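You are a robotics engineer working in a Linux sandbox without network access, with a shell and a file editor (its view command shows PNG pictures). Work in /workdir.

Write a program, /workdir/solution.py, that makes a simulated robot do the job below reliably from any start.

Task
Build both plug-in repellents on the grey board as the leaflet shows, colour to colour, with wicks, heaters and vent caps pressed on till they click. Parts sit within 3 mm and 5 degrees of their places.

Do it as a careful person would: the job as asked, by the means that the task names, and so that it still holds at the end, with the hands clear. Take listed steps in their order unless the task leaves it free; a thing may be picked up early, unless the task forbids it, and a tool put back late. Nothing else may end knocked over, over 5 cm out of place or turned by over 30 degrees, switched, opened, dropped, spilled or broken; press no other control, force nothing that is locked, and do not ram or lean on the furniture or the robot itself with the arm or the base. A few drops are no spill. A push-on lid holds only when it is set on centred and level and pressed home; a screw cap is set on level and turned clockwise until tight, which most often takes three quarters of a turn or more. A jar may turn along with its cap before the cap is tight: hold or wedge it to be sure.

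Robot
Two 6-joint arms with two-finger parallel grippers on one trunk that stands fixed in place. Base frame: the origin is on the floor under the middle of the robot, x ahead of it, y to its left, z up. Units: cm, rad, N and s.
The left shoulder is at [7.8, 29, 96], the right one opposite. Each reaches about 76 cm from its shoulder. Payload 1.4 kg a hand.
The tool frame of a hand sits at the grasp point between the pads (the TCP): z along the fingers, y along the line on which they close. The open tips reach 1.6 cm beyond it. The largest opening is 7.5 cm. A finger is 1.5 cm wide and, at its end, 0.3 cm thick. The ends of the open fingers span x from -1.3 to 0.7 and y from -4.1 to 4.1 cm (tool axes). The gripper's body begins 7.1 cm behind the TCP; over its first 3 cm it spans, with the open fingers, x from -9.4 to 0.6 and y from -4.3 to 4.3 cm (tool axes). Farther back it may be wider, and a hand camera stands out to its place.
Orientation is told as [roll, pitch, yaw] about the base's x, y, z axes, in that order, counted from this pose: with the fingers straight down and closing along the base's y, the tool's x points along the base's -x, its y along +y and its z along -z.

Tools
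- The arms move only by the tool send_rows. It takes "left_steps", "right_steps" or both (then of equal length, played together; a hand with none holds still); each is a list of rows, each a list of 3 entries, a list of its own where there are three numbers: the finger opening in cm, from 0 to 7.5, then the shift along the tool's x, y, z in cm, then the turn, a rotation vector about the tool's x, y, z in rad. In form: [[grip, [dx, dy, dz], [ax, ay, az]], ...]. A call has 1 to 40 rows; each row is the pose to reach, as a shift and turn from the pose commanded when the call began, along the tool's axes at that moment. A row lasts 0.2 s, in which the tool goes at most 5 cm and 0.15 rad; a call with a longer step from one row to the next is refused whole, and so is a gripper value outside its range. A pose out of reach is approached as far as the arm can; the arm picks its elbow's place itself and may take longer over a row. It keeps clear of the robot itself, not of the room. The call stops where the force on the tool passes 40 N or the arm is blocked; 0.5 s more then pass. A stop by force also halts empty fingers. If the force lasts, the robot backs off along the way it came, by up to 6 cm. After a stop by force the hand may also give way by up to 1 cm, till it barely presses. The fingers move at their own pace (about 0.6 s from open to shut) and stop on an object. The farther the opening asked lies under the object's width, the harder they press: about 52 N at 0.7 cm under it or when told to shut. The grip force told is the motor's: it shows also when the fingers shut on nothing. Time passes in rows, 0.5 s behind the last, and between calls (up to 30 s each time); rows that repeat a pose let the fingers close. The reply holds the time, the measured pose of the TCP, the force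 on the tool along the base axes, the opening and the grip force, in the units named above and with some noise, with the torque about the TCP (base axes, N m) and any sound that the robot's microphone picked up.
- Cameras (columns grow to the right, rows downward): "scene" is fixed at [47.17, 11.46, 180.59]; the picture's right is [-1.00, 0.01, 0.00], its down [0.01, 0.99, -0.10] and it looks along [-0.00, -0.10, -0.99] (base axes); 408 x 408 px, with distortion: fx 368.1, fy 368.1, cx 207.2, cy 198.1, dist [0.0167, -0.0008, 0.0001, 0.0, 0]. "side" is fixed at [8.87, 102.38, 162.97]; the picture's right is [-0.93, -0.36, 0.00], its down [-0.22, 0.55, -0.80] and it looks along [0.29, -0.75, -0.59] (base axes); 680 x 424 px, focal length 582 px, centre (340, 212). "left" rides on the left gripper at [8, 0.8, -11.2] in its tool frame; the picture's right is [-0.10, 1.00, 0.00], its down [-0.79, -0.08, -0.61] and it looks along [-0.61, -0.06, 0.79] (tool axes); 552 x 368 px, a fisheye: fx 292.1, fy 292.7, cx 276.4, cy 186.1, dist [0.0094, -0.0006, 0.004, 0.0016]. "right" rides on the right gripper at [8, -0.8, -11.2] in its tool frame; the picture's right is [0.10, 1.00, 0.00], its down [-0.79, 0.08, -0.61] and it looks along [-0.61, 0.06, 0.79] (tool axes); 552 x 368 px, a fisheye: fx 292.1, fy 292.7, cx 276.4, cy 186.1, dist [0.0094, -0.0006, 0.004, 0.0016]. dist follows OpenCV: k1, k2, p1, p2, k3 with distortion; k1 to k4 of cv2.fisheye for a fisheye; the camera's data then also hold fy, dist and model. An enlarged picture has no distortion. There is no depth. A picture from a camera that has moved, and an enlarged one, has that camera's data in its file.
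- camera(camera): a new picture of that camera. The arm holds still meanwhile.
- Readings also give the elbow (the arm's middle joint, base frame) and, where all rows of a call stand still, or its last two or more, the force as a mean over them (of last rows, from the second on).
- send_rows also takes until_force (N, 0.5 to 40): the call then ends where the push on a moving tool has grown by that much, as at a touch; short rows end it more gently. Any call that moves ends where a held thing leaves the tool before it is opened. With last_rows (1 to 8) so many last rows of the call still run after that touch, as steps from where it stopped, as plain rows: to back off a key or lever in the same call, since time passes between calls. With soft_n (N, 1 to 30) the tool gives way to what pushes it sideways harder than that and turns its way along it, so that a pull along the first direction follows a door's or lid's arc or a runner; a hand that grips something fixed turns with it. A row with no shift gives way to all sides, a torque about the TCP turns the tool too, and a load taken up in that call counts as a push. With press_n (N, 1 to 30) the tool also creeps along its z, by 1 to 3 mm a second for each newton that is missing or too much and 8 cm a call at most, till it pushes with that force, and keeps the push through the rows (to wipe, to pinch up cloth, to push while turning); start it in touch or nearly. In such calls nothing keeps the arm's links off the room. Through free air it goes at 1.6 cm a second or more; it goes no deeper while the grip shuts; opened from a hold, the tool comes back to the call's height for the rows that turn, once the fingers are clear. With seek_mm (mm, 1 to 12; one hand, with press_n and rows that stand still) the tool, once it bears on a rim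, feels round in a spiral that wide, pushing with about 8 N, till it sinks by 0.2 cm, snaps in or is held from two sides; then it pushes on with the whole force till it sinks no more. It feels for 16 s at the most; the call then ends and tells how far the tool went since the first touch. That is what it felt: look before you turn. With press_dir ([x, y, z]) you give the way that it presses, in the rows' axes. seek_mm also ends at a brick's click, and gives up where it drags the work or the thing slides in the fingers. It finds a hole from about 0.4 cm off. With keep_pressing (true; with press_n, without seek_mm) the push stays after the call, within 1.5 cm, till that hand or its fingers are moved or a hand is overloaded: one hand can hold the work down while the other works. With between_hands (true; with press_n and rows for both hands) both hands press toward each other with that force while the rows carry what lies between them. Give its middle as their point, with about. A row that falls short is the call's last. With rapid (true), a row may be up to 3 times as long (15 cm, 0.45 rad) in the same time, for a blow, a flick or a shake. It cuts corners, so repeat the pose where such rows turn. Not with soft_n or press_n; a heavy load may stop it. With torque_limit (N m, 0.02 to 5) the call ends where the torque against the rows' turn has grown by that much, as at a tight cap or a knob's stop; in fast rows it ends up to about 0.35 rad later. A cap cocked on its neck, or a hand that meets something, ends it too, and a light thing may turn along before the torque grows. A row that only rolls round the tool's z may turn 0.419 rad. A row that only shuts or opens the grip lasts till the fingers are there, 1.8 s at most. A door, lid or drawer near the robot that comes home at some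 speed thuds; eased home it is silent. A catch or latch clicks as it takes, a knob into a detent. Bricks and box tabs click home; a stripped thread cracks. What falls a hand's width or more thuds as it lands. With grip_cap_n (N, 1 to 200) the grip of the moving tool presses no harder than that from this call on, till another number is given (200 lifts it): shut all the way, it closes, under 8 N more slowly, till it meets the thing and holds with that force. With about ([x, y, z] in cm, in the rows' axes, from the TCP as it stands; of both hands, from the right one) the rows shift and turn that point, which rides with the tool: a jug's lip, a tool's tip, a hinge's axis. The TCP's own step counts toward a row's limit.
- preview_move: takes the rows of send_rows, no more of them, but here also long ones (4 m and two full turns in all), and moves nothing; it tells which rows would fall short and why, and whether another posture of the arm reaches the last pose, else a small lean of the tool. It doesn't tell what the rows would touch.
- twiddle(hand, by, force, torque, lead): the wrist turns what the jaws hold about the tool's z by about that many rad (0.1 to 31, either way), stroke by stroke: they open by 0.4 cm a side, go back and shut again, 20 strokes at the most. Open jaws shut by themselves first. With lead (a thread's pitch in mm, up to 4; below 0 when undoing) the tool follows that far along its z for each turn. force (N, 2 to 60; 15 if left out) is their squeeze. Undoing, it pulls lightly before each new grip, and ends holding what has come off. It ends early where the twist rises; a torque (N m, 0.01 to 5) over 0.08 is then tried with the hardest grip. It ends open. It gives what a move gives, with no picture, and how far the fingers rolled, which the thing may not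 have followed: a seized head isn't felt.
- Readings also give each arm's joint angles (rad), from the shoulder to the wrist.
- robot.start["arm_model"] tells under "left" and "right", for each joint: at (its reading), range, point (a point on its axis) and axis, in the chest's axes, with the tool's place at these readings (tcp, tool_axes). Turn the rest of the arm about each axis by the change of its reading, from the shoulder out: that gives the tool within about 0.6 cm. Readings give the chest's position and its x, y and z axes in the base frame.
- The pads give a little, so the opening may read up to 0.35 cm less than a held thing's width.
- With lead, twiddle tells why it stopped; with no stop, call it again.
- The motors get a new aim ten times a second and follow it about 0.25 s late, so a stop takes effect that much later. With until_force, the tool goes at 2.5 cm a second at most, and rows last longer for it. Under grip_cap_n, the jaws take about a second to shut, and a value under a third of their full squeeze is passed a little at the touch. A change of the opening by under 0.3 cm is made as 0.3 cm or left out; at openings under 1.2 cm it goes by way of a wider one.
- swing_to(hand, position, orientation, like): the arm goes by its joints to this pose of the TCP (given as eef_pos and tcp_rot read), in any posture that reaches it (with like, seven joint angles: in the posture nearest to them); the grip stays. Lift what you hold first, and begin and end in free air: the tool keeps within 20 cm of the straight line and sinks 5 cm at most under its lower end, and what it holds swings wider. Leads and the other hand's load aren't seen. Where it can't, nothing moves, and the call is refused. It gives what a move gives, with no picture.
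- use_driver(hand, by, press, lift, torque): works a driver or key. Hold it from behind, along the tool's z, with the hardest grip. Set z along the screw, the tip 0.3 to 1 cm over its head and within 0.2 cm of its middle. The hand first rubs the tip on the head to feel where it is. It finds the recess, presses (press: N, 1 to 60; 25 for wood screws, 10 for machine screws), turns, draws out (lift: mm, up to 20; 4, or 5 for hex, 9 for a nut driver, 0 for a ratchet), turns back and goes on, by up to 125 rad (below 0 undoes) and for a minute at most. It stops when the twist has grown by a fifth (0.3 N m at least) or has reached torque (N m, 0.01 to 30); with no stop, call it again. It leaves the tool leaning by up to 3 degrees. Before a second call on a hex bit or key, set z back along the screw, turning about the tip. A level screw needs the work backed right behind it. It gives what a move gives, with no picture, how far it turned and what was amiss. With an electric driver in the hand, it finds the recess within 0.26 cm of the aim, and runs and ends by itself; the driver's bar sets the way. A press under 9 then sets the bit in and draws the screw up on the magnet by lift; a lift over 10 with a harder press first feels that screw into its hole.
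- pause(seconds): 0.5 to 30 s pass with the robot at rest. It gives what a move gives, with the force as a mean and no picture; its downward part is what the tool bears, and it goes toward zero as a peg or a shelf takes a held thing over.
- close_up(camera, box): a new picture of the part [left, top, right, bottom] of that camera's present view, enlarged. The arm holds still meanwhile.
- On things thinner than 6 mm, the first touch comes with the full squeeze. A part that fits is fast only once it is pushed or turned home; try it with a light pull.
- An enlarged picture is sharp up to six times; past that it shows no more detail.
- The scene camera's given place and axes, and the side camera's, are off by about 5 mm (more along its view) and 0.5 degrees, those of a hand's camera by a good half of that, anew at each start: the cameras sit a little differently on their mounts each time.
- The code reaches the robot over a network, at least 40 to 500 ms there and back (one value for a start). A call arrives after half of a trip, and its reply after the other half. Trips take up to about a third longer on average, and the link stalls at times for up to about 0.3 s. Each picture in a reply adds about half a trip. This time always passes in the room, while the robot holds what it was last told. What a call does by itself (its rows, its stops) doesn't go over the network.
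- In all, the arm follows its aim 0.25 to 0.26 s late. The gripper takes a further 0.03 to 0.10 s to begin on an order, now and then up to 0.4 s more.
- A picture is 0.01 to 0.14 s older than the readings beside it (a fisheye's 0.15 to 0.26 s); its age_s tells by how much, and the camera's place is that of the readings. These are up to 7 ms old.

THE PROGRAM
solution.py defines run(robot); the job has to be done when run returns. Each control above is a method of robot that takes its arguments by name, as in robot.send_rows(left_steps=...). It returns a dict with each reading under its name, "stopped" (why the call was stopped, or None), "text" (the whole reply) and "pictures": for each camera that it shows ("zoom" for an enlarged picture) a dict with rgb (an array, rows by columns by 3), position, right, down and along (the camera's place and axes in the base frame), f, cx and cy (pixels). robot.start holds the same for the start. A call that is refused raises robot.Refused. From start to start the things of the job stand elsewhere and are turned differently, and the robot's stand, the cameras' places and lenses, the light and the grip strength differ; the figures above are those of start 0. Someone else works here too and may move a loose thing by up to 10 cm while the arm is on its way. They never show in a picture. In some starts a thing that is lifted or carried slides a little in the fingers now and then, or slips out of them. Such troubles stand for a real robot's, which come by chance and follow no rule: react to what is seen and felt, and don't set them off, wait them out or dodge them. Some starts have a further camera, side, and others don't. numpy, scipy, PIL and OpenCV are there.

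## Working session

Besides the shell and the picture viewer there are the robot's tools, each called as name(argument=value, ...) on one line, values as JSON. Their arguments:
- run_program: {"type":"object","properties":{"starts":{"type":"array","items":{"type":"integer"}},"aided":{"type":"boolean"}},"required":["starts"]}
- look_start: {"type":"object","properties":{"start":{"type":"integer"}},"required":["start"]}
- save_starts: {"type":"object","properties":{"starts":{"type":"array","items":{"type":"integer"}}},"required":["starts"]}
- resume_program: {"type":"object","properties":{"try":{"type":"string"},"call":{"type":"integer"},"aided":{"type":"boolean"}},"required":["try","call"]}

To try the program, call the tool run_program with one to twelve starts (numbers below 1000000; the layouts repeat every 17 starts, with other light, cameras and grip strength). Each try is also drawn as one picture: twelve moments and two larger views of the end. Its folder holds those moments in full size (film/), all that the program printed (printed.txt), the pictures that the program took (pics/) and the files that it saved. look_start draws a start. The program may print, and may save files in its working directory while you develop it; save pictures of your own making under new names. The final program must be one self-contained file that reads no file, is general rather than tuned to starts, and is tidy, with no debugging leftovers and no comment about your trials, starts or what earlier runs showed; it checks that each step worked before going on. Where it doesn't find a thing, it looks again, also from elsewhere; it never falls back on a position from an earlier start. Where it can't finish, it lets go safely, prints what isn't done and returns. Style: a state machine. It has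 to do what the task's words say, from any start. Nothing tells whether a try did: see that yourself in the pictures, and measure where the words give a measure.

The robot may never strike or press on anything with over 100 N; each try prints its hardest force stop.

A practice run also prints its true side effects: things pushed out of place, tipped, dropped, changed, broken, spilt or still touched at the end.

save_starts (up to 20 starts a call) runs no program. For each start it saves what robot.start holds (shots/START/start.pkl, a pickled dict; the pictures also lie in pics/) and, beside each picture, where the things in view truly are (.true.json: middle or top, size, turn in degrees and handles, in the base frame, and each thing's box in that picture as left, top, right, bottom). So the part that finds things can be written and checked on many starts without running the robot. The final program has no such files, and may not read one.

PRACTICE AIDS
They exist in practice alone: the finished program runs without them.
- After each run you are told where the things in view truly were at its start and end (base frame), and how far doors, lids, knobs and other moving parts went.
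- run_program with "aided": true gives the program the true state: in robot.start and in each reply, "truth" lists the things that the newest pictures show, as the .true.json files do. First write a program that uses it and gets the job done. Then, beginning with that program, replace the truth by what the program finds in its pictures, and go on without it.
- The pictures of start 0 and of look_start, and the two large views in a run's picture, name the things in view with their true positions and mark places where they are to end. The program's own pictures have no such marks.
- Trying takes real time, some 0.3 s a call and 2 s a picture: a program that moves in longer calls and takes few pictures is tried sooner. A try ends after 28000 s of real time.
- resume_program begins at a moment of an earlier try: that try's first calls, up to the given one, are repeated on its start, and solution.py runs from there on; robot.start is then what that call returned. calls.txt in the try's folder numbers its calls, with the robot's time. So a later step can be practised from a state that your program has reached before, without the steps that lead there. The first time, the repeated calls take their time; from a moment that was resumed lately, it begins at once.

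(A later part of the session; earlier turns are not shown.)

```bash
cd /workdir && cat src/d_parts.py src/e_find.py
```

```text
# ---------------------------------------------------------------- the hand and the things of the job

TIP, TIP_FRONT, TIP_BACK = 1.6, 0.55, -0.64
FINGER = np.array([[TIP, TIP_BACK, 0.0, 0.28], [-1.03, -2.8, 0.04, 0.76], [-5.4, -6.94, 0.3, 2.55]])
SIDES = {"orange": -5.5, "blue": 5.5}
RING_Y, SOCKET, PLATE_TOP, STRIP_TOP, BLOCK_TOP = -1.95, 5.2, 1.2, 6.4, 4.7


def fingers_shape(gap):
    shape = Shape()
    for side in (-1, 1):
        tip, knee, root = ([(x, side * (gap / 2 + y), z) for x in (TIP_FRONT, back) for y in (inner, outer)]
                           for z, back, inner, outer in FINGER)
        shape.block(tip + knee, "black").block(knee + root, "black")
        shape.line(tip[0], tip[1], 1, 4).line(tip[0], tip[2], 1, 6)
        for corner in (1, 2):
            shape.line(tip[corner], knee[corner], 1, 12).line(knee[corner], root[corner], 1, 12)
    return shape.block(CORNERS * [10.25, 13, 3] + [-9.6, -6.5, -9.3], "black")


@functools.lru_cache(None)
def hand_cloud(gap):
    """Points on the fingers, the gripper's body, its motor and its camera, in the tool frame."""
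    points = []
    for z in (1.6, 1.0, 0.3, -0.4, -1.03, -2.0, -3.0, -4.2, -5.4):
        back, inner, outer = (np.interp(-z, -FINGER[:, 0], column) for column in FINGER.T[1:])
        points += [(x, side * (gap / 2 + y), z) for side in (-1, 1) for y in (inner, outer)
                   for x in np.linspace(back, TIP_FRONT, 3 if z > -1.5 else 4)]
    half = max(4.3, gap / 2 + 2.75)
    points += [(x, y, z) for z in (-6.4, -9.6) for x in np.linspace(-10, 0.65, 5) for y in np.linspace(-half, half, 5)]
    points += [(-4.4 + 3.1 * math.cos(a), 3.1 * math.sin(a), z) for z in (-12, -14.5, -17, -19.5) for a in range(6)]
    points += [(x, 0, -12.5) for x in (0.5, 2.5, 4.5, 6.5)] + list(CORNERS * [2.6, 4, 2.6] + [7.6, -2, -13.7])
    return np.array(points + [(10.2, 0, -11.1), (8.9, 0, -11.1)])


Grip = collections.namedtuple("Grip", "tool width gap cost")


def grip(point, depth, axes, width, cost=0.0, spare=1.8):
    """The grip that has this point between the pads, depth beyond the TCP."""
    return Grip(pose(point, axes) @ pose((0.1 * (TIP - depth), 0, -depth)), width, min(width + spare, 7.5), cost)


def top_grip(lowest, axes, width, cost):
    """The grip on a stub, with the finger ends coming no lower than a point on its axis."""
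    tool = pose(lowest, axes) @ pose((0, 0, -TIP))
    ends = apply(tool, [(TIP_FRONT, 0, TIP), (TIP_BACK, 0, TIP), (-1.2, 0, 0.9)])
    middle = apply(tool, (-0.1, 0, TIP - 0.3))
    return Grip(shifted(tool, np.r_[lowest[:2] - middle[:2], lowest[2] - ends[:, 2].min()]), width, width + 1.8, cost)


class Kind:
    """A sort of thing: its looks, the room it takes, how it rests on the table and how it is held.

    Solids are rows (is round, low corner, high corner)."""

    def __init__(self, name, paints, shape, solids, rests=(np.eye(4),), grips=(), turned=False, middle=None):
        self.name, self.paints, self.shape = name, paints, shape
        self.solids, self.rests, self.turned = solids, rests, turned
        points = []
        for is_round, low, high in solids:
            angle = np.arange(8) * np.pi / 4
            rim = np.c_[np.cos(angle), np.sin(angle)]
            rim = rim if is_round else np.round(rim)
            points += [np.add(low, np.subtract(high, low) * [*(0.5 + 0.5 * xy), z]) for xy in rim for z in (0, 0.5, 1)]
        self.cloud = np.array(points)
        self.middle = np.array(middle) if middle else (self.cloud.min(0) + self.cloud.max(0)) / 2
        self.radius = np.linalg.norm(self.cloud - self.middle, axis=1).max()
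        self.grips = [row for row in grips if self.distance(apply(row.tool, hand_cloud(row.width + 0.4))).min() > 0.12]

    def distance(self, points):
        """Signed distance of points in the thing's frame from its solids."""
        nearest = np.full(len(points), np.inf)
        for is_round, low, high in self.solids:
            half, offset = np.subtract(high, low) / 2, points - np.add(high, low) / 2
            out = np.abs(offset) - half
            if is_round:
                out = np.c_[np.hypot(offset[:, 0], offset[:, 1]) - half[0], out[:, 2]]
            nearest = np.minimum(nearest, np.linalg.norm(np.maximum(out, 0), axis=1) + np.minimum(out.max(1), 0))
        return nearest


def cylinder(radius, low, high, x=0.0, y=0.0):
    return True, (x - radius, y - radius, low), (x + radius, y + radius, high)


def lying(radius, middle):
    return pose(Z * radius) @ spin(Y * np.pi / 2) @ pose(-Z * middle)


PITCHES = np.radians(np.arange(-176.25, 180, 7.5))
TILTS = np.radians(np.arange(-45, 68, 7.5))


def board_kind():
    shape = Shape().box((-11, -6.25, 0), (11, 6.25, PLATE_TOP), "plate", 0.3, (24, 14, 1))
    shape.box((-10, 0.86, PLATE_TOP), (10, 5.645, STRIP_TOP), "white", 1.0, (30, 8, 8))
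    solids = [(False, (-11, -6.25, 0), (11, 6.25, PLATE_TOP)), (False, (-10, 0.85, 0), (10, 5.65, STRIP_TOP))]
    top = STRIP_TOP + 0.005
    for colour, x in SIDES.items():
        shape.lathe([(2.35, PLATE_TOP, colour, 0.6), (2.35, 2.5, colour, 1), (1.9, 2.5, colour, 1),
                     (1.9, PLATE_TOP, colour, 0.4)], (x, RING_Y))
        shape.lathe([(2.005, top, colour, 0.7), (1.845, top, colour, 0.7)], (x, RING_Y + SOCKET))
        for side in (-0.95, 0.95):
            shape.lathe([(0.26, top, "hole", 0.3), (0, top, "hole", 0)], (x + side, RING_Y + SOCKET))
        solids.append(cylinder(2.35, 0, 2.5, x, RING_Y))
    return Kind("board", ("white", "plate"), shape, solids)


def block_kind():
    low, high = (-3, -8.5, 0), (3, 8.5, BLOCK_TOP)
    return Kind("block", ("wood",), Shape().box(low, high, "wood", 1, (8, 20, 6)), [(False, low, high)])


def leaflet_kind():
    """The frame lies in the sheet: x along its foot, z up its slope, y into the stand behind it."""
    shape = Shape().block(CORNERS * [42, 0.2, 30.6] - [21, 0, 0], "white")
    corners = [(-21, 0, 0), (21, 0, 0), (21, 0, 30.6), (-21, 0, 30.6)]
    for start, end in zip(corners, corners[1:] + corners[:1]):
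        shape.line(start, end, 1, 30)
    shape.box((5.7, -0.01, 2.6), (19.4, 0.1, 7.2), "ink", 0).box((-7, -0.01, 4.3), (2, 0.1, 10), "ink", 0)
    return Kind("leaflet", ("white", "orange", "blue"), shape, [(False, (-21, 0, 0), (21, 14, 30.6))], [spin(-X * np.pi / 6)], middle=(0, 0, 15.3))


def bottle_kind():
    shape = Shape().lathe([(0, 0, "amber", 0), (1.6, 0, "amber", 0.4), (1.8, 0.2, "amber", 0.4), (1.8, 1.62, "white", 1),
                           (1.8, 3.42, "amber", 1), (1.8, 3.8, "amber", 0), (1.715, 4.04, "amber", 0),
                           (1.05, 4.5, "amber", 0), (0.795, 4.6, "amber", 0.4), (0.795, 5.4, "amber", 1),
                           (0.535, 5.4, "hole", 1), (0.535, 4.0, "hole", 0), (0, 4.0, "hole", 0)])
    grips = [grip(Z * 3.1, 0.3, hand_axes(0, pitch), 3.6) for pitch in PITCHES]
    grips += [top_grip(Z * 4.6, hand_axes(0, tilt), 1.6, 2.0) for tilt in TILTS]
    return Kind("bottle", ("amber",), shape, [cylinder(1.8, 0, 4.2), cylinder(0.8, 0, 5.4)],
                [np.eye(4), lying(1.8, 2.7)], grips, True)


def wick_kind():
    shape = Shape().lathe([(0, 0, "black", 0), (0.25, 0, "black", 1), (0.35, 0.25, "black", 0), (0.35, 4.9, "hole", 0),
                           (0.88, 4.9, "grey", 0), (0.88, 4.0, "white", 0.5), (1.15, 4.0, "white", 1),
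                           (1.15, 5.22, "white", 0.7), (1.07, 5.3, "white", 0.7), (0.35, 5.3, "black", 1),
                           (0.35, 6.85, "black", 0), (0.25, 7.1, "black", 1), (0, 7.1, "black", 0)])
    grips = [grip(Z * 4.65, 0.98, hand_axes(0, pitch), 2.3) for pitch in PITCHES]
    grips += [grip(Z * z, 1.2, hand_axes(0, pitch), 0.7, 2.0, 1.0) for pitch in PITCHES[::2] for z in (0.8, 6.45)]
    for side, axes in itertools.product((-1, 1), (np.eye(3), turn(Z * np.radians(5)))):
        grips.append(grip(axes @ (0.55, 0, 4.65), TIP, axes @ turn(side * X * np.pi / 2) @ turn(-Y * np.pi / 2), 1.3, 1.0))
    return Kind("wick", ("white", "black"), shape, [cylinder(0.35, 0, 7.1), cylinder(1.15, 4.0, 5.3)], [lying(1.15, 3.55)], grips, True)


def cap_kind(colour):
    shape = Shape().lathe([(1.55, 0, colour, 1), (2.1, 0, colour, 1), (2.1, 1.7, colour, 1), (0.59, 1.7, colour, 1),
                           (0.59, 1.0, colour, 1), (1.55, 1.0, colour, 0.5), (1.55, 0, colour, 0)])
    grips = [grip(Z * (0.85 + 0.42 * np.sign(math.cos(pitch))), 0.85, hand_axes(0, pitch), 4.2) for pitch in PITCHES]
    return Kind("cap", (colour,), shape, [cylinder(2.1, 0, 1.7)],
                [np.eye(4), lying(2.1, 0.85), pose(Z * 1.7) @ spin(X * np.pi)], grips, True)


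def heater_kind(colour):
    shape = Shape().lathe([(1.3, 0, "white", 1), (2.5, 0, "white", 1), (2.5, 0.37, colour, 1), (2.5, 2.57, "white", 1),
                           (2.5, 3.0, "white", 1), (1.5, 3.0, "grey", 1), (1.5, 3.8, "grey", 1), (0.635, 3.8, "grey", 1),
                           (0.635, 2.0, "hole", 0), (1.3, 2.0, "hole", 0), (1.3, 0, "hole", 0)])
    shape.box((-1.74, 1.7, 0), (1.74, 6.85, 2.42), colour, 0.7, (10, 14, 7))
    for side in (-0.95, 0.95):
        shape.lathe([(0, -1.8, "steel", 0), (0.2, -1.8, "steel", 0.3), (0.2, 0, "steel", 0)], (side, SOCKET))
    solids = [cylinder(2.5, 0, 3.0), cylinder(1.5, 0, 3.8), (False, (-1.74, 0, 0), (1.74, 6.85, 2.42)),
              (False, (-1.15, 5.0, -1.8), (1.15, 5.4, 0))]
    grips = []
    for along in (-np.pi / 2, np.pi / 2):
        grips += [grip((0, y, 1.55), 0.6, hand_axes(along, pitch), 3.48, cost)
                  for pitch in PITCHES for y, cost in ((4.5, 0.0), (5.5, 0.3))]
        grips += [grip(Z * 1.75, 0.4, hand_axes(along + swing, tilt), 5.0, 1.0 + swing ** 2)
                  for tilt in TILTS for swing in np.radians(np.arange(-36, 37, 12))]
    grips += [top_grip(Z * 3.17, hand_axes(heading, tilt), 3.0, 2.5)
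              for tilt in TILTS for heading in np.radians(np.arange(0, 360, 12))]
    rests = [spin(X * 0.233) @ pose((0, 2.5, 0))]
    return Kind("heater", (colour,), shape, solids, [pose((0, -4.5, 0)) @ rest for rest in rests], grips)


BOARD, BLOCK, LEAFLET, BOTTLE, WICK = board_kind(), block_kind(), leaflet_kind(), bottle_kind(), wick_kind()
HEATER = {colour: heater_kind(colour) for colour in SIDES}
CAP = {colour: cap_kind(colour) for colour in SIDES}
ROBOT = Kind("robot", (), Shape(), [(False, (-8, -42.5, 81), (17, 42.5, 86)), cylinder(6.5, 0, 175, -1, 0),
                                cylinder(5.5, 86, 100, 6, 30), cylinder(5.5, 86, 100, 6, -30)])
HEATER_ON_BLOCK, HEATER_WEIGHT = pose((0, 1.0, BLOCK_TOP)), np.array([0, 1.7, 0])
HEATER_PINS = np.array([(x, SOCKET, -0.9) for x in (-1.15, 0, 1.15)])

# Per part: its height over the table when home. Then, over that: where it is clear of everything, where it is just
# short of the first touch, how high it may be let go and how low it is brought in the hand. Last, the point and the
# finger opening to press it home with.
Seat = collections.namedtuple("Seat", "height clear mouth engaged lowest press_point press_gap")
SEATS = {"bottle": Seat(PLATE_TOP, 6.5, 1.9, 0.9, 0.0, (0, 0, 5.4), 2.8),
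         "wick": Seat(1.89, 6.3, 5.2, 2.0, 1.0, (0, 0, 5.3), 0.9),
         "heater": Seat(STRIP_TOP, 4.5, 2.9, 1.2, 0.0, (0, 4.4, 2.42), 1.2),
         "cap": Seat(STRIP_TOP + 3.0, 3.5, 1.3, 0.5, 0.0, (0, 0, 1.7), 2.2)}


class Thing:
    def __init__(self, kind, frame):
        self.kind, self.pose, self.handled, self.doubted = kind, frame, False, False

    @property
    def body(self):
        return self.kind.shape, self.pose

    @property
    def middle(self):
        return apply(self.pose, self.kind.middle)

    @property
    def points(self):
        return apply(self.pose, self.kind.cloud)

    def distance(self, points):
        return self.kind.distance(apply(inv(self.pose), points))


# ---------------------------------------------------------------- finding things by their colours

# Per paint, against the table's colour: log red/green, log blue/green, their spread, and the range of log brightness.
HUES = {"table": (0.0, 0.0, 0.045, -0.9, 0.5), "white": (0.15, 0.055, 0.055, -0.3, 1.0),
        "plate": (0.08, 0.12, 0.045, -1.3, -0.15), "grey": (0.08, 0.12, 0.06, -1.5, -0.05),
        "black": (0.05, 0.03, 0.15, -4.0, -0.75), "orange": (0.62, -0.47, 0.075, -1.8, 0.3),
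        "blue": (-0.27, 0.41, 0.08, -1.8, 0.1), "amber": (0.3, -0.4, 0.06, -1.2, 0.3),
        "wood": (0.33, -0.25, 0.05, -1.1, 0.3), "ink": (0.15, 0.05, 0.4, -4.0, -0.45)}
WORK_AREA = np.array([[17.0, -48.0], [88.0, 64.0]])


def grid(xs, ys):
    return np.stack(np.meshgrid(xs, ys), -1)


def on_table(points):
    return np.concatenate([points, np.full_like(points[..., :1], TABLE_Z, float)], -1)


def is_spinless(kind, frame):
    return kind.turned and abs(frame[2, 2]) > 0.9


def turned_about(frame, point, angle):
    """The pose turned about the vertical through a point of its own."""
    return nudged(frame, np.r_[0, 0, 0, 0, 0, angle], apply(frame, point))


class Paints:
    """How well (0..1) each pixel of a view fits each paint. The green of the table sets the white balance."""

    def __init__(self, view, table=None):
        self.view, self.maps = view, {}
        logs = np.log(view.smooth(0.5) + 8.0)
        tone = np.stack([logs[..., 0] - logs[..., 1], logs[..., 2] - logs[..., 1], logs.mean(-1)], -1)
        if table is None:
            some = tone[::3, ::3].reshape(-1, 3)
            some, table = some[(some[:, 2] > 3.9) & (some[:, 0] < -0.11)], np.array([-0.21, -0.07, 4.7])
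            for width in (0.09, 0.06, 0.04, 0.04):
                near = np.linalg.norm((some - table)[:, :2], axis=1) < width
                table = np.median(some[near], axis=0) if near.sum() > 50 else table
        self.table = table
        tone, neutral = np.float32(tone - table), np.float32(HUES["white"][:2])
        for name, (red, blue, spread, dark, light) in HUES.items():
            wanted, hue = np.float32([red, blue]) - neutral, tone[..., :2] - neutral
            if np.linalg.norm(wanted) > 0.25:
                wanted = np.clip(hue @ wanted / (wanted @ wanted), 0.75, 1.6)[..., None] * wanted
            beyond = np.maximum(np.maximum(dark - tone[..., 2], tone[..., 2] - light), 0)
            misfit = ((hue - wanted) ** 2).sum(-1) / (1.5 * spread) ** 2 + (beyond / 0.2) ** 2
            self.maps[name] = 1 / (1 + misfit ** 2)

    def bare(self, spots, radius):
        """Whether the table shows, and nothing else, within radius of each spot."""
        offsets = grid(*[np.linspace(-radius, radius, 9)] * 2).reshape(-1, 2)
        pixels = self.view.project(on_table(spots[:, None] + offsets[np.linalg.norm(offsets, axis=1) <= radius]))
        return ((sample(self.maps["table"], pixels) > 0.3) & self.view.inside(pixels)).mean(1) > 0.96

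    def patch(self, kind, frame, reach, known):
        """The paints on a grid of pixels about a pose. Known things count as table, and hide what they stand over."""
        view, middle = self.view, apply(frame, kind.middle)
        scale = view.f / max(apply(inv(view.camera), middle)[2], 5.0)
        cell = max(kind.radius / 16, 1 / scale)
        edge = int(reach / cell) + 1
        count = int(kind.radius / cell) + 4 + edge
        pixels = view.project(middle) + cell * scale * grid(*[np.arange(-count, count + 1)] * 2)
        near = [thing.body for thing in known if np.linalg.norm(view.project(thing.middle) - pixels[count, count])
                < 1.5 * scale * (count * cell + thing.kind.radius)]
        depth = view.cast(near, pixels.reshape(-1, 2))[0].reshape(pixels.shape[:2])
        floor = max(min(frame[2, 3], middle[2] - 1.2), TABLE_Z)
        hidden = (view.camera[2, 3] + depth * view.rays(pixels)[..., 2] > floor + 0.4) | ~view.inside(pixels, 0)
        spread = cell * scale / 4 * np.array([[1, 1], [1, -1], [-1, 1], [-1, -1]])
        maps = {PAINT[name]: np.float32(np.where(hidden, 0.1, sum(sample(image, pixels + d) for d in spread) / 4))
                for name, image in self.maps.items()}
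        maps[PAINT["table"]][np.isfinite(depth)] = 0.8
        return pixels, maps, edge

    def match(self, kind, frames, reach, known=()):
        """The best score (0..1) and pose for a thing within reach (cm) of any of these poses, which share a place."""
        view, best, kernel = self.view, (0.0, frames[0]), np.ones((3, 3), np.uint8)
        pixels, maps, edge = self.patch(kind, frames[0], reach, known)
        inner = pixels[edge:-edge, edge:-edge]
        for frame in frames:
            depth, paint, _ = view.cast([(kind.shape, frame)], inner.reshape(-1, 2))
            paint, body = paint.reshape(inner.shape[:2]), np.uint8(np.isfinite(depth)).reshape(inner.shape[:2])
            ring = cv2.dilate(body, kernel, iterations=3) - cv2.dilate(body, kernel)
            masks = {index: np.float32(ring if index == PAINT["table"] else paint == index)
                     for index in set(paint.ravel()) & set(maps)}
            weights = {index: mask.sum() ** 0.5 for index, mask in masks.items() if mask.any()}
            if len(weights) < 2:
                continue
            logs = sum(weight * np.log(0.03 + cv2.matchTemplate(maps[index], masks[index], cv2.TM_CCORR) / weight ** 2)
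                       for index, weight in weights.items())
            row, column = np.unravel_index(logs.argmax(), logs.shape)
            score = math.exp(logs[row, column] / sum(weights.values()))
            if score > best[0]:
                middle = apply(frame, kind.middle)
                moved = view.project(middle) + pixels[row, column] - pixels[edge, edge]
                best = score, shifted(frame, view.on_level(moved, middle[2]) - middle)
            if best[0] < 0.12:
                break
        return best

    def polish(self, kind, frame, reach, known=()):
        """The best match near a pose, which may also turn about the vertical."""
        for step in (0.1, 0.1, 0.035):
            turns = [0] if is_spinless(kind, frame) else [0, -step, step]
            score, frame = self.match(kind, [turned_about(frame, kind.middle, a) for a in turns], reach, known)
        return score, frame

    def search(self, kind, rests, known):
        """Likely poses for a thing of this kind anywhere on the table, as (score, pose), the best first."""
        view, cell, found, picked = self.view, max(5.0, 0.6 * kind.radius), [], []
        span = 2 * int(kind.radius * view.f / (view.camera[2, 3] - TABLE_Z) / 1.5) + 1
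        seeds = np.ones(view.size[::-1], bool)
        for name in ("table", *kind.paints):
            seeds &= cv2.dilate(cv2.blur(self.maps[name], (2, 2)), np.ones((span, span), np.uint8)) > 0.55
        pixels = np.argwhere(seeds & (self.maps[kind.paints[0]] > 0.6))[:, ::-1].astype(float)
        pixels = pixels[::len(pixels) // 6000 + 1]
        pixels = pixels[~np.isfinite(view.cast([thing.body for thing in known], pixels)[0])]
        spots = view.on_level(pixels, TABLE_Z + apply(rests[0], kind.middle)[2])[:, :2]
        spots = spots[((spots > WORK_AREA[0]) & (spots < WORK_AREA[1])).all(1)]
        for spot in cell * np.unique(np.round(spots / cell), axis=0):
            for rest in rests:
                base = shifted(rest, [*(spot - apply(rest, kind.middle)[:2]), TABLE_Z])
                angles = [0] if is_spinless(kind, rest) else range(-165, -14, 15) if kind is LEAFLET else range(0, 360, 15)
                frames = [turned_about(base, kind.middle, math.radians(angle)) for angle in angles]
                found.append(self.match(kind, frames, 0.75 * cell, known))
        for score, frame in sorted(found, key=lambda row: -row[0])[:10]:
            if all(np.linalg.norm(apply(frame, kind.middle) - apply(other, kind.middle)) > 0.6 * kind.radius
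                   for _, other in picked):
                picked.append(self.polish(kind, frame, 0.15 * kind.radius + 0.5, known))
        return [(score, frame) for score, frame in sorted(picked, key=lambda row: -row[0])
                if all(thing.distance(apply(frame, kind.cloud)).min() > -1.2 for thing in known)]
```

```bash
cd /workdir && cat src/f_plan.py src/g_arm.py
```

```text
# ---------------------------------------------------------------- planning grips and ways

HOVER, REGRASP_COST, LEAST_MARGIN = 5.5, 4.0, 0.05
Move = collections.namedtuple("Move", "cost arm grip start goal seated")
Drag = collections.namedtuple("Drag", "cost arm tool shift")


def clearances(things, points, margins):
    """The distance of each point from the table and the things, in multiples of its margin."""
    flat, margins = points.reshape(-1, 3), np.broadcast_to(margins, points.shape[:-1]).ravel()
    distance = flat[:, 2] - TABLE_Z
    for thing in things:
        corners = thing.points
        near = np.flatnonzero(flat[:, 2] < corners[:, 2].max() + 3 * margins)
        beyond = np.abs(flat[near, :2] - (corners.max(0) + corners.min(0))[:2] / 2) - np.ptp(corners, axis=0)[:2] / 2
        near = near[beyond.max(1) < 3 * margins[near] + 0.5]
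        distance[near] = np.minimum(distance[near], thing.distance(flat[near]))
    return (distance / margins).reshape(points.shape[:-1])


def hand_room(things, arm, tools, gap, slack=0.0):
    """Room (1 is just enough) about the finger ends, and about the rest of the hand and arm, at each tool pose."""
    cloud = hand_cloud(round(gap, 1))
    size = np.linalg.norm(cloud * [1, 0, 1], axis=1)
    room = clearances(things, placed(tools, cloud), 0.06 + 0.07 * size + slack)
    links = clearances(things, arm_points(arm.hand, arm.joints(tools)[0]), 5.0 + slack)
    return room[..., size < 3.5].min(-1), np.minimum(room[..., size >= 3.5].min(-1), links.min(-1) ** 3)


def backed(tools, distance):
    """Tool poses drawn back from a grip: upwards, but in the plane of the pads."""
    across = tools[..., :3, 1]
    return shifted(tools, distance * unit(Z - across * across[..., 2:]))


def is_steep(tools):
    return (tools[..., 2, 2] < -0.4) & (np.abs(tools[..., 2, 1]) < 0.72)


def posture_costs(arm, tools, rise, least=LEAST_MARGIN):
    """How awkward each tool pose is for the arm, there and rise above it; infinite where it can't be had."""
    q, margin = arm.joints(tools)
    margin = np.minimum(margin, arm.joints(shifted(tools, Z * rise))[1])
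    cost = 0.012 / np.maximum(margin, 0.01) ** 2 + 0.5 * q[..., 4] ** 2 + 0.1 * q[..., 5] ** 2
    cost += 6 * tools[..., 2, 1] ** 2 + 2 * (1 + tools[..., 2, 2]) ** 2
    outer = placed(tools, np.array([(10.2, 0, -11.1), (-10, 0, -6.4)]))[..., 2].min(-1)
    return np.where((margin > least) & (outer > TABLE_Z + 0.8), cost, np.inf)


def room_costs(things, arm, tools, gap, rise, least=1.0):
    way = np.stack([backed(tools, part * rise) for part in (0, 0.25, 0.6, 1)], -3)
    ends, rest = (room.min(-1) for room in hand_room(things, arm, way, gap))
    return np.where(np.minimum(ends, rest) >= least, 0.7 * np.exp(1 - ends) + 2 * np.exp(1.5 * (1 - rest)), np.inf)


def is_usable(things, arm, tool, gap):
    """Whether a planned tool pose will still do, now that the hand's camera has seen the place."""
    return np.isfinite(posture_costs(arm, tool, 2.0, 0.004) + room_costs(things, arm, tool, gap, 2.0, 0.45))


def rate_grips(things, arms, kind, frame, grips, rise, checked=True):
    """For a thing at frame: the cost of each grip for each arm, and the spin of the thing that has this cost."""
    level = -math.atan2(frame[2, 0], frame[2, 1]) + np.pi / 2 if abs(frame[2, 2]) < 0.7 else 0.0
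    frames = np.array([frame @ spin(Z * (level + angle))
                       for angle in (np.radians(np.arange(0, 360, 10)) if kind.turned else [0.0])])
    tools = frames[:, None] @ np.array([row.tool for row in grips])
    gaps, steep = np.array([row.gap for row in grips]), is_steep(tools)
    costs = np.full((len(arms), *steep.shape), np.inf)
    for arm, cost in zip(arms, costs):
        cost[steep] = posture_costs(arm, tools[steep], rise)
        for gap in np.unique(gaps) if checked else ():
            chosen = np.isfinite(cost) & (gaps == gap)
            if chosen.any():
                cost[chosen] += room_costs(things, arm, tools[chosen], gap, rise)
    return costs.min(1), frames[costs.argmin(1)]


def plan_move(things, arms, part, seat, rests, held=None, direct=True):
    """The first move on the cheapest way of the part to its seat, with up to two stops at rests for a new grip.

    held is (arm, grip) when the part is in a hand already; without direct, the first move ends at a rest."""
    kind, way = part.kind, SEATS[part.kind.name]
    others = [thing for thing in things if thing is not part]
    grips = kind.grips + ([held[1]] if held else [])
    own = np.array([row.cost for row in grips])
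    if held:
        start = np.full((len(arms), len(grips)), np.inf)
        start[arms.index(held[0]), -1] = 0.0
    else:
        start, start_frames = rate_grips(things, arms, kind, part.pose, grips, HOVER)
    if not np.isfinite(start).any():
        return None
    goal, goal_frames = rate_grips(others, arms, kind, shifted(seat, Z * way.lowest), grips, way.clear - way.lowest)
    goal += [0.0 if way.lowest else 0.8 * math.acos(-row.tool[2, 2]) ** 2 for row in grips]
    tables, checked = np.full((1, *goal.shape), np.inf), {}
    if rests and (not direct or (start + own + goal).min() > 2 * REGRASP_COST):
        tables = np.array([rate_grips(others, arms, kind, rest, grips, HOVER, False)[0] + 0.5 + cost for rest, cost in rests])
    for _ in range(60):
        # carry[n]: the cost from each grip on, with n stops at the most; onward[n]: the same from each rest on.
        carry, onward, ends = [own + goal], [], [goal, goal if direct else goal + np.inf]
        for end in ends:
            onward.append(REGRASP_COST + (tables + carry[-1]).min((1, 2)))
            carry.append(own + np.minimum(end, (tables + onward[-1][:, None, None]).min(0)))
        total = start + carry[-1]
        first = choice = np.unravel_index(total.argmin(), total.shape)
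        if not np.isfinite(total[first]):
            return None
        chain = []
        for depth in (1, 0):
            if (own + ends[depth])[choice] <= carry[depth + 1][choice]:
                break
            chain.append((tables[:, choice[0], choice[1]] + onward[depth]).argmin())
            choice = np.unravel_index((tables[chain[-1]] + carry[depth]).argmin(), total.shape)
        if all(index in checked for index in chain):
            frame = checked[chain[0]][first] if chain else shifted(goal_frames[first], -Z * way.lowest)
            return Move(total[first], arms[first[0]], grips[first[1]], None if held else start_frames[first], frame, not chain)
        for index in set(chain) - set(checked):
            rest, cost = rests[index]
            tables[index], checked[index] = rate_grips(others + [Thing(kind, rest)], arms, kind, rest, grips, HOVER)
            tables[index] += cost
    return None


def way_through(hand, corners, step=1.0):
    """Tool poses along a way through rows of joint angles, step rows of top speed apart and easing at the ends."""
    knots = np.linspace(0, len(corners) - 1, 30 * len(corners) - 29)
    rows = np.stack([np.interp(knots, np.arange(len(corners)), column) for column in np.transpose(corners)], 1)
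    tools = forward(hand, rows)
    shifts = np.linalg.norm(np.diff(tools[:, :3, 3], axis=0), axis=1)
    turns = Rotation.from_matrix(tools[1:, :3, :3] @ tools[:-1, :3, :3].transpose(0, 2, 1)).magnitude()
    length = np.r_[0, np.cumsum(np.max([shifts / 4.2, turns / 0.135, np.abs(np.diff(rows, axis=0)).max(1) / 0.2], 0))]
    count = int(length[-1] / step) + 3
    speed = np.minimum(np.minimum(np.arange(count), np.arange(count)[::-1]) * 0.4 + 0.35, 1)
    marks = np.cumsum(speed) / speed.sum() * length[-1]
    return forward(hand, np.stack([np.interp(marks, length, column) for column in rows.T], 1))


def drawn_back(hand, q, rise, pull):
    """The posture with the wrist higher by rise and nearer by pull, as far as the joints allow."""
    joint = arm_points(hand, q)[2] - BASE[hand]
    reach = math.hypot(*joint[:2]) - SHOULDER
    place = np.array([max(reach - pull, min(reach, 16.0)), joint[2] + rise])
    shoulder, elbow = bend_to(*place * min(1, max(UPPER + FORE - 1.5, math.hypot(reach, joint[2])) / math.hypot(*place)))
    pitch = np.clip(q[1:4].sum() - shoulder - elbow, min(q[3], LOW[3] + 0.12), max(q[3], HIGH[3] - 0.12))
    return np.array([q[0], shoulder, elbow, pitch, *q[4:]])


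def plan_way(things, arm, start, end, gap, load=None):
    """The corners of a clear way between two postures. load holds the points of a held part, in the tool frame."""
    ends, best = arm.as_true(forward(arm.hand, np.array([start, end]))), (-np.inf, None)
    for rise, pull in sorted(itertools.product((0, 3, 6, 10, 15, 22), (0, 5, 12)), key=lambda row: row[0] + 0.7 * row[1]):
        rises = np.maximum(ends[:, 2, 3].min() + rise - ends[:, 2, 3], 0)
        corners = [start, drawn_back(arm.hand, start, rises[0], pull), drawn_back(arm.hand, end, rises[1], pull), end]
        tools = arm.as_true(way_through(arm.hand, corners, 0.4))
        away = np.linalg.norm(tools[:, None, :3, 3] - ends[:, :3, 3], axis=2).min(1)
        slack = np.minimum(0.3 * away, 1.8)[:, None]
        room = np.minimum(*hand_room(things, arm, tools, gap, slack))
        if load is not None:
            room = np.minimum(room, clearances(things, placed(tools, load), 0.3 + slack).min(-1))
        worth = room.min() / np.clip(min(room[0], room[-1]), 0.3, 1)
        if worth > 0.95:
            return corners
        best = max(best, (worth, corners), key=lambda row: row[0])
    return best[1] if best[0] > 0.4 else None


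def lowest_tip(axes):
    """The middle of the lowest edge of the finger ends, in the tool frame."""
    return np.array([TIP_FRONT if axes[2, 0] < 0 else TIP_BACK, -0.28 * np.clip(3 * axes[2, 1], -1, 1), TIP])


def tip_pose(point, axes):
    return pose(point, axes) @ pose(-lowest_tip(axes))


def plan_press(things, arms, part, busy, tried):
    """The arm and tool pose that push most nearly straight down on a part with the finger ends.

    The busy arm is favoured, and so are poses unlike the tried ones."""
    way = SEATS[part.kind.name]
    point, best = apply(part.pose, way.press_point), (np.inf, None, None)
    tools = np.array([tip_pose(point, hand_axes(heading, tilt)) for heading in np.radians(np.arange(0, 360, 10))
                      for tilt in np.radians(np.arange(3, 52, 3))])
    for arm in arms:
        cost = posture_costs(arm, tools, 3.0) + sum(3 * (tools[:, :3, 1] @ tool[:3, 1]) ** 2 for tool in tried)
        chosen = np.flatnonzero(np.isfinite(cost))
        if len(chosen):
            joint = arm_points(arm.hand, arm.joints(tools[chosen])[0])[:, 2] - point
            cost = cost[chosen] + 12 * np.hypot(joint[:, 0], joint[:, 1]) / joint[:, 2] - (2.0 if arm is busy else 0)
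            cost += room_costs(things, arm, shifted(tools[chosen], Z * 0.45), way.press_gap + 0.6, 3.0)
            best = min(best, (cost.min(), arm, tools[chosen[cost.argmin()]]), key=lambda row: row[0])
    return best[1:]


def top_of(part):
    """Where to put a finger on a lying part."""
    heights = part.points[:, 2]
    point = part.kind.cloud[heights > heights.max() - 0.15].mean(0) * ([0, 0, 1] if part.kind.turned else 1)
    return np.r_[apply(part.pose, point)[:2], heights.max()]


def plan_drag(things, arms, part, is_on_table):
    """How to draw a low part, with the shut fingers on top of it, to where it can be gripped."""
    kind, point, best = part.kind, top_of(part), Drag(np.inf, None, None, None)
    others = [thing for thing in things if thing is not part]
    if point[2] > TABLE_Z + 4:
        return None
    rolls = kind.turned and abs(part.pose[2, 2]) < 0.5
    along = math.atan2(part.pose[1, 2], part.pose[0, 2])
    angles = [along, along + np.pi] if rolls else np.radians(np.arange(0, 360, 20))
    for arm in arms:
        bearing = math.atan2(*(point - BASE[arm.hand])[1::-1])
        tools = np.array([tip_pose(point, hand_axes(bearing, tilt) @ turn(Z * roll))
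                          for tilt in np.radians(np.arange(5, 72, 2.5)) for roll in np.radians(np.arange(-105, 106, 15))])
        costs = 0.3 * posture_costs(arm, tools, 3.0, 0.008)
        tools, costs = tools[np.isfinite(costs)], costs[np.isfinite(costs)]
        for angle, length in itertools.product(angles, (5, 8, 11, 14)) if len(tools) else ():
            shift = length * np.array([math.cos(angle), math.sin(angle), 0])
            room = clearances(others, part.points + Z + np.linspace(0, 1, 9)[:, None, None] * shift, 0.9).min(1)
            if not is_on_table(point + shift) or room.min() < min(room[0] - 0.3, 1):
                continue
            end = Thing(kind, shifted(part.pose, shift))
            cost = 0.15 * length + 2 * rate_grips(others + [end], arms, kind, end.pose, kind.grips, HOVER)[0].min()
            if cost < best.cost:
                cost = cost + costs + 0.3 * posture_costs(arm, shifted(tools, shift), 3.0, 0.008)
                cost += np.max([room_costs(others, arm, shifted(tools, part * shift), 0.0, 3.0) for part in (0, 0.5, 1)], 0)
                best = min(best, Drag(cost.min(), arm, tools[cost.argmin()], shift), key=lambda row: row.cost)
    return best if best.arm else None


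# ---------------------------------------------------------------- the cameras and the arms

TUCKED = np.array([0.0, -0.38, 1.66, 1.35, 0.0, 0.0])
GRIP_FORCE = 30


class Trouble(Exception):
    """A step did not work out; the job looks at the table anew."""


def square_box(pixels, lens, least):
    """The smallest square about the pixels that lies in the camera's picture."""
    size = np.array(np.shape(lens["rgb"])[1::-1])
    low, high = np.clip(pixels.min(0), 0, size), np.clip(pixels.max(0), 0, size)
    side = min(max(*(high - low), least), *size)
    corner = np.clip((low + high - side) / 2, 0, size - side)
    return [int(value) for value in (*corner, *(corner + side))]


def around(point, radius):
    return point + radius * np.r_[np.eye(3), -np.eye(3)]


class FixedCamera:
    def __init__(self, robot, name):
        self.robot, self.name, self.lens = robot, name, robot.start["pictures"][name]

    def overview(self):
        picture = dict(self.robot.camera(camera=self.name)["pictures"][self.name])
        if np.any(picture.get("dist", 0)):
            matrix = np.array([[picture["f"], 0, picture["cx"]], [0, picture["f"], picture["cy"]], [0, 0, 1.0]])
            picture["rgb"] = cv2.undistort(np.ascontiguousarray(picture["rgb"]), matrix, np.array(picture["dist"], float))
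        return View(picture)

    def look(self, points):
        """An enlarged picture that takes in these points."""
        box = square_box(View(self.lens).project(points), self.lens, 60)
        return View(self.robot.close_up(camera=self.name, box=box)["pictures"]["zoom"])


class Arm(Limb):
    """Each call asks for the step from the pose as read to the wanted one, which takes out the joints' sag."""

    def __init__(self, robot, hand):
        super().__init__(hand)
        self.robot, self.lens = robot, robot.start["pictures"][hand]
        self.reply, self.read = robot.start, tool_pose(robot.start, hand)
        self.given_mount = self.mount = inv(self.read) @ View(self.lens).camera
        self.gap, self.parked, self.calibrated, self.clicked = 7.5, False, False, False
        self.part = self.grip = None

    @property
    def tool(self):
        return self.as_true(self.read)

    @property
    def opening(self):
        return self.reply[self.hand + "_finger_gap"]

    @property
    def force(self):
        return np.array(self.reply.get(self.hand + "_mean force", self.reply[self.hand + "_wrist_force"]))

    @property
    def fingers(self):
        return fingers_shape(round(self.opening, 2)), self.tool

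    def believe(self, tool):
        self.shift, self.twist = tool[:3, 3] - self.read[:3, 3], tool[:3, :3] @ self.read[:3, :3].T
        self.take_along()

    def take_along(self):
        if self.part:
            self.part.pose = self.tool @ inv(self.grip.tool)

    # ------------------------------------------------------------ moving

    def step(self, steps, **options):
        """One call through steps in the tool's frame. Gives why it stopped early, if it did."""
        rows = [[float(self.gap), step[:3, 3].tolist(), turn_of(step).tolist()] for step in steps]
        before, self.reply = self.opening, self.robot.send_rows(**{self.hand + "_steps": rows}, **options)
        self.read = tool_pose(self.reply, self.hand)
        self.take_along()
        heard = str(self.reply.get("heard"))
        self.clicked = (self.clicked or "snap" in heard or "click" in heard) and "pop" not in heard
        if self.part and self.opening < before - 0.4:
            raise Trouble(f"the {self.part.kind.name} slipped in the fingers")
        return self.reply["stopped"]

    def send(self, tools, **options):
        return self.step(inv(self.read) @ self.as_read(tools), **options)

    def line(self, *stops, pace=1.5, **options):
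        """Straight moves from pose to pose, at pace cm a row."""
        tools = [self.tool]
        for end in stops:
            start = tools[-1]
            count = int(max(distance_between(start, end) / pace, angle_between(start, end) / 0.07)) + 1
            tools += [between(start, end, (row + 1) / count) for row in range(count)]
        return self.send(tools[1:41], **options)

    def settle(self, tool, tolerance, tries=3):
        """Moves till the readings agree with the pose."""
        for _ in range(tries):
            if distance_between(tool, self.tool) < tolerance and angle_between(tool, self.tool) < 0.015:
                break
            self.line(tool)

    def follow(self, corners):
        reads = way_through(self.hand, corners)
        for first in range(0, len(reads) - 1, 39):
            if self.step(inv(self.read) @ reads[first:first + 40]):
                raise Trouble(f"the {self.hand} arm was stopped on its way: {self.reply['stopped']}")
        if distance_between(self.read, reads[-1]) > 4 or angle_between(self.read, reads[-1]) > 0.2:
            raise Trouble(f"the {self.hand} arm fell short")

    def way(self, things, start, end):
        load = apply(inv(self.grip.tool), self.part.kind.cloud) if self.part else None
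        corners = plan_way([thing for thing in things if thing is not self.part], self, start, end,
                           max(self.gap, self.opening), load)
        if corners is None:
            raise Trouble(f"the {self.hand} arm has no clear way")
        return corners

    def travel(self, things, tool):
        """Goes to a pose by a clear way. From the parking place it swings round tucked in, over what isn't surveyed."""
        here, end = self.joints(self.tool)[0], self.joints(tool)[0]
        corners = [here, *self.way(things, np.r_[end[0], TUCKED[1:]], end)] if self.parked else self.way(things, here, end)
        self.parked = False
        self.follow(corners)

    def park(self, things):
        """Tucks the arm in and swings it out to the side, clear of the table and of the cameras' view."""
        if not self.parked:
            here = self.joints(self.tool)[0]
            self.follow(self.way(things, here, np.r_[here[0], TUCKED[1:]]) + [np.r_[OUTWARD[self.hand] * np.pi / 2, TUCKED[1:]]])
            self.parked = True

    def touch(self, force, tools):
        """Goes through the poses while creeping down to bear on something with this force."""
        return self.send(tools, press_n=force, press_dir=(-self.read[2, :3]).tolist())

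    def push(self, point, forces):
        """Pushes straight down with a point of the tool, harder and harder till something clicks, and eases off."""
        total = np.eye(4)
        for force in forces:
            if self.clicked:
                break
            step = yielding(self.hand, self.read, apply(self.read, point), self.force - Z * force)
            if self.step([between(np.eye(4), step, part) for part in (0.25, 0.5, 0.75, 1, 1, 1)]):
                return
            note("push", force, self.force, self.tool[:3, 3], self.clicked)  # DEV
            total = total @ step
        self.step([between(np.eye(4), inv(total), part) for part in (0.25, 0.5, 0.75, 1)])

    # ------------------------------------------------------------ gripping

    def set_gap(self, gap, **options):
        self.gap = gap
        self.send([self.tool], **options)

    def grasp(self, part, grip):
        self.set_gap(0.0, grip_cap_n=GRIP_FORCE)
        note("gripped", self.opening, self.reply[self.hand + "_grip_force"], (inv(part.pose @ grip.tool) @ self.tool)[:3, 3])  # DEV
        part.handled = True
        if not -0.5 < self.opening - grip.width < 0.3:
            self.let_go(grip.gap)
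            raise Trouble(f"the fingers missed the {part.kind.name}")
        self.part, self.grip = part, grip

    def let_go(self, gap):
        self.part = None
        for _ in range(3):
            self.set_gap(gap)
            if self.opening > gap - 0.6:
                return
        raise Trouble(f"the {self.hand} hand does not open")

    # ------------------------------------------------------------ seeing

    def zoom(self, pixels, least):
        picture = self.robot.close_up(camera=self.hand, box=square_box(pixels, self.lens, least))["pictures"]["zoom"]
        self.read = View(picture).camera @ inv(self.given_mount)
        self.take_along()
        return View(picture, self.tool @ self.mount)

    def overview(self):
        return self.zoom(np.array([[self.lens["cx"], self.lens["cy"]]]), np.inf)

    def look(self, points):
        """An enlarged picture of the hand's camera that takes in these points."""
        local = apply(inv(self.tool @ self.mount), points)
        angle = np.arctan2(np.hypot(local[:, 0], local[:, 1]), local[:, 2])
        return self.zoom(unit(local[:, :2]) * angle[:, None] * self.lens["f"] + [self.lens["cx"], self.lens["cy"]], 100)

    def calibrate(self):
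        """Finds where the camera truly sits, from the open fingers in its picture."""
        ends = [(x, y * (self.opening / 2 + 1.5), z) for y in (-1, 1) for x, z in ((1, 3), (-2, -2))]
        view = self.look(apply(self.tool, ends))
        shape, tool = self.fingers
        start = slide(view, shape, tool, (), 0.8, 0.08)[1]
        share, seen = refine(view, shape, start, (), tool, springs(0.3, 0.006), (0.4, 0.25, 0.15, 0.08, 0.05))
        if share > 0.55:
            self.mount, self.calibrated = inv(seen) @ view.camera, True
        note("mount", round(share, 2), (self.mount - self.given_mount)[:3, 3])  # DEV
```

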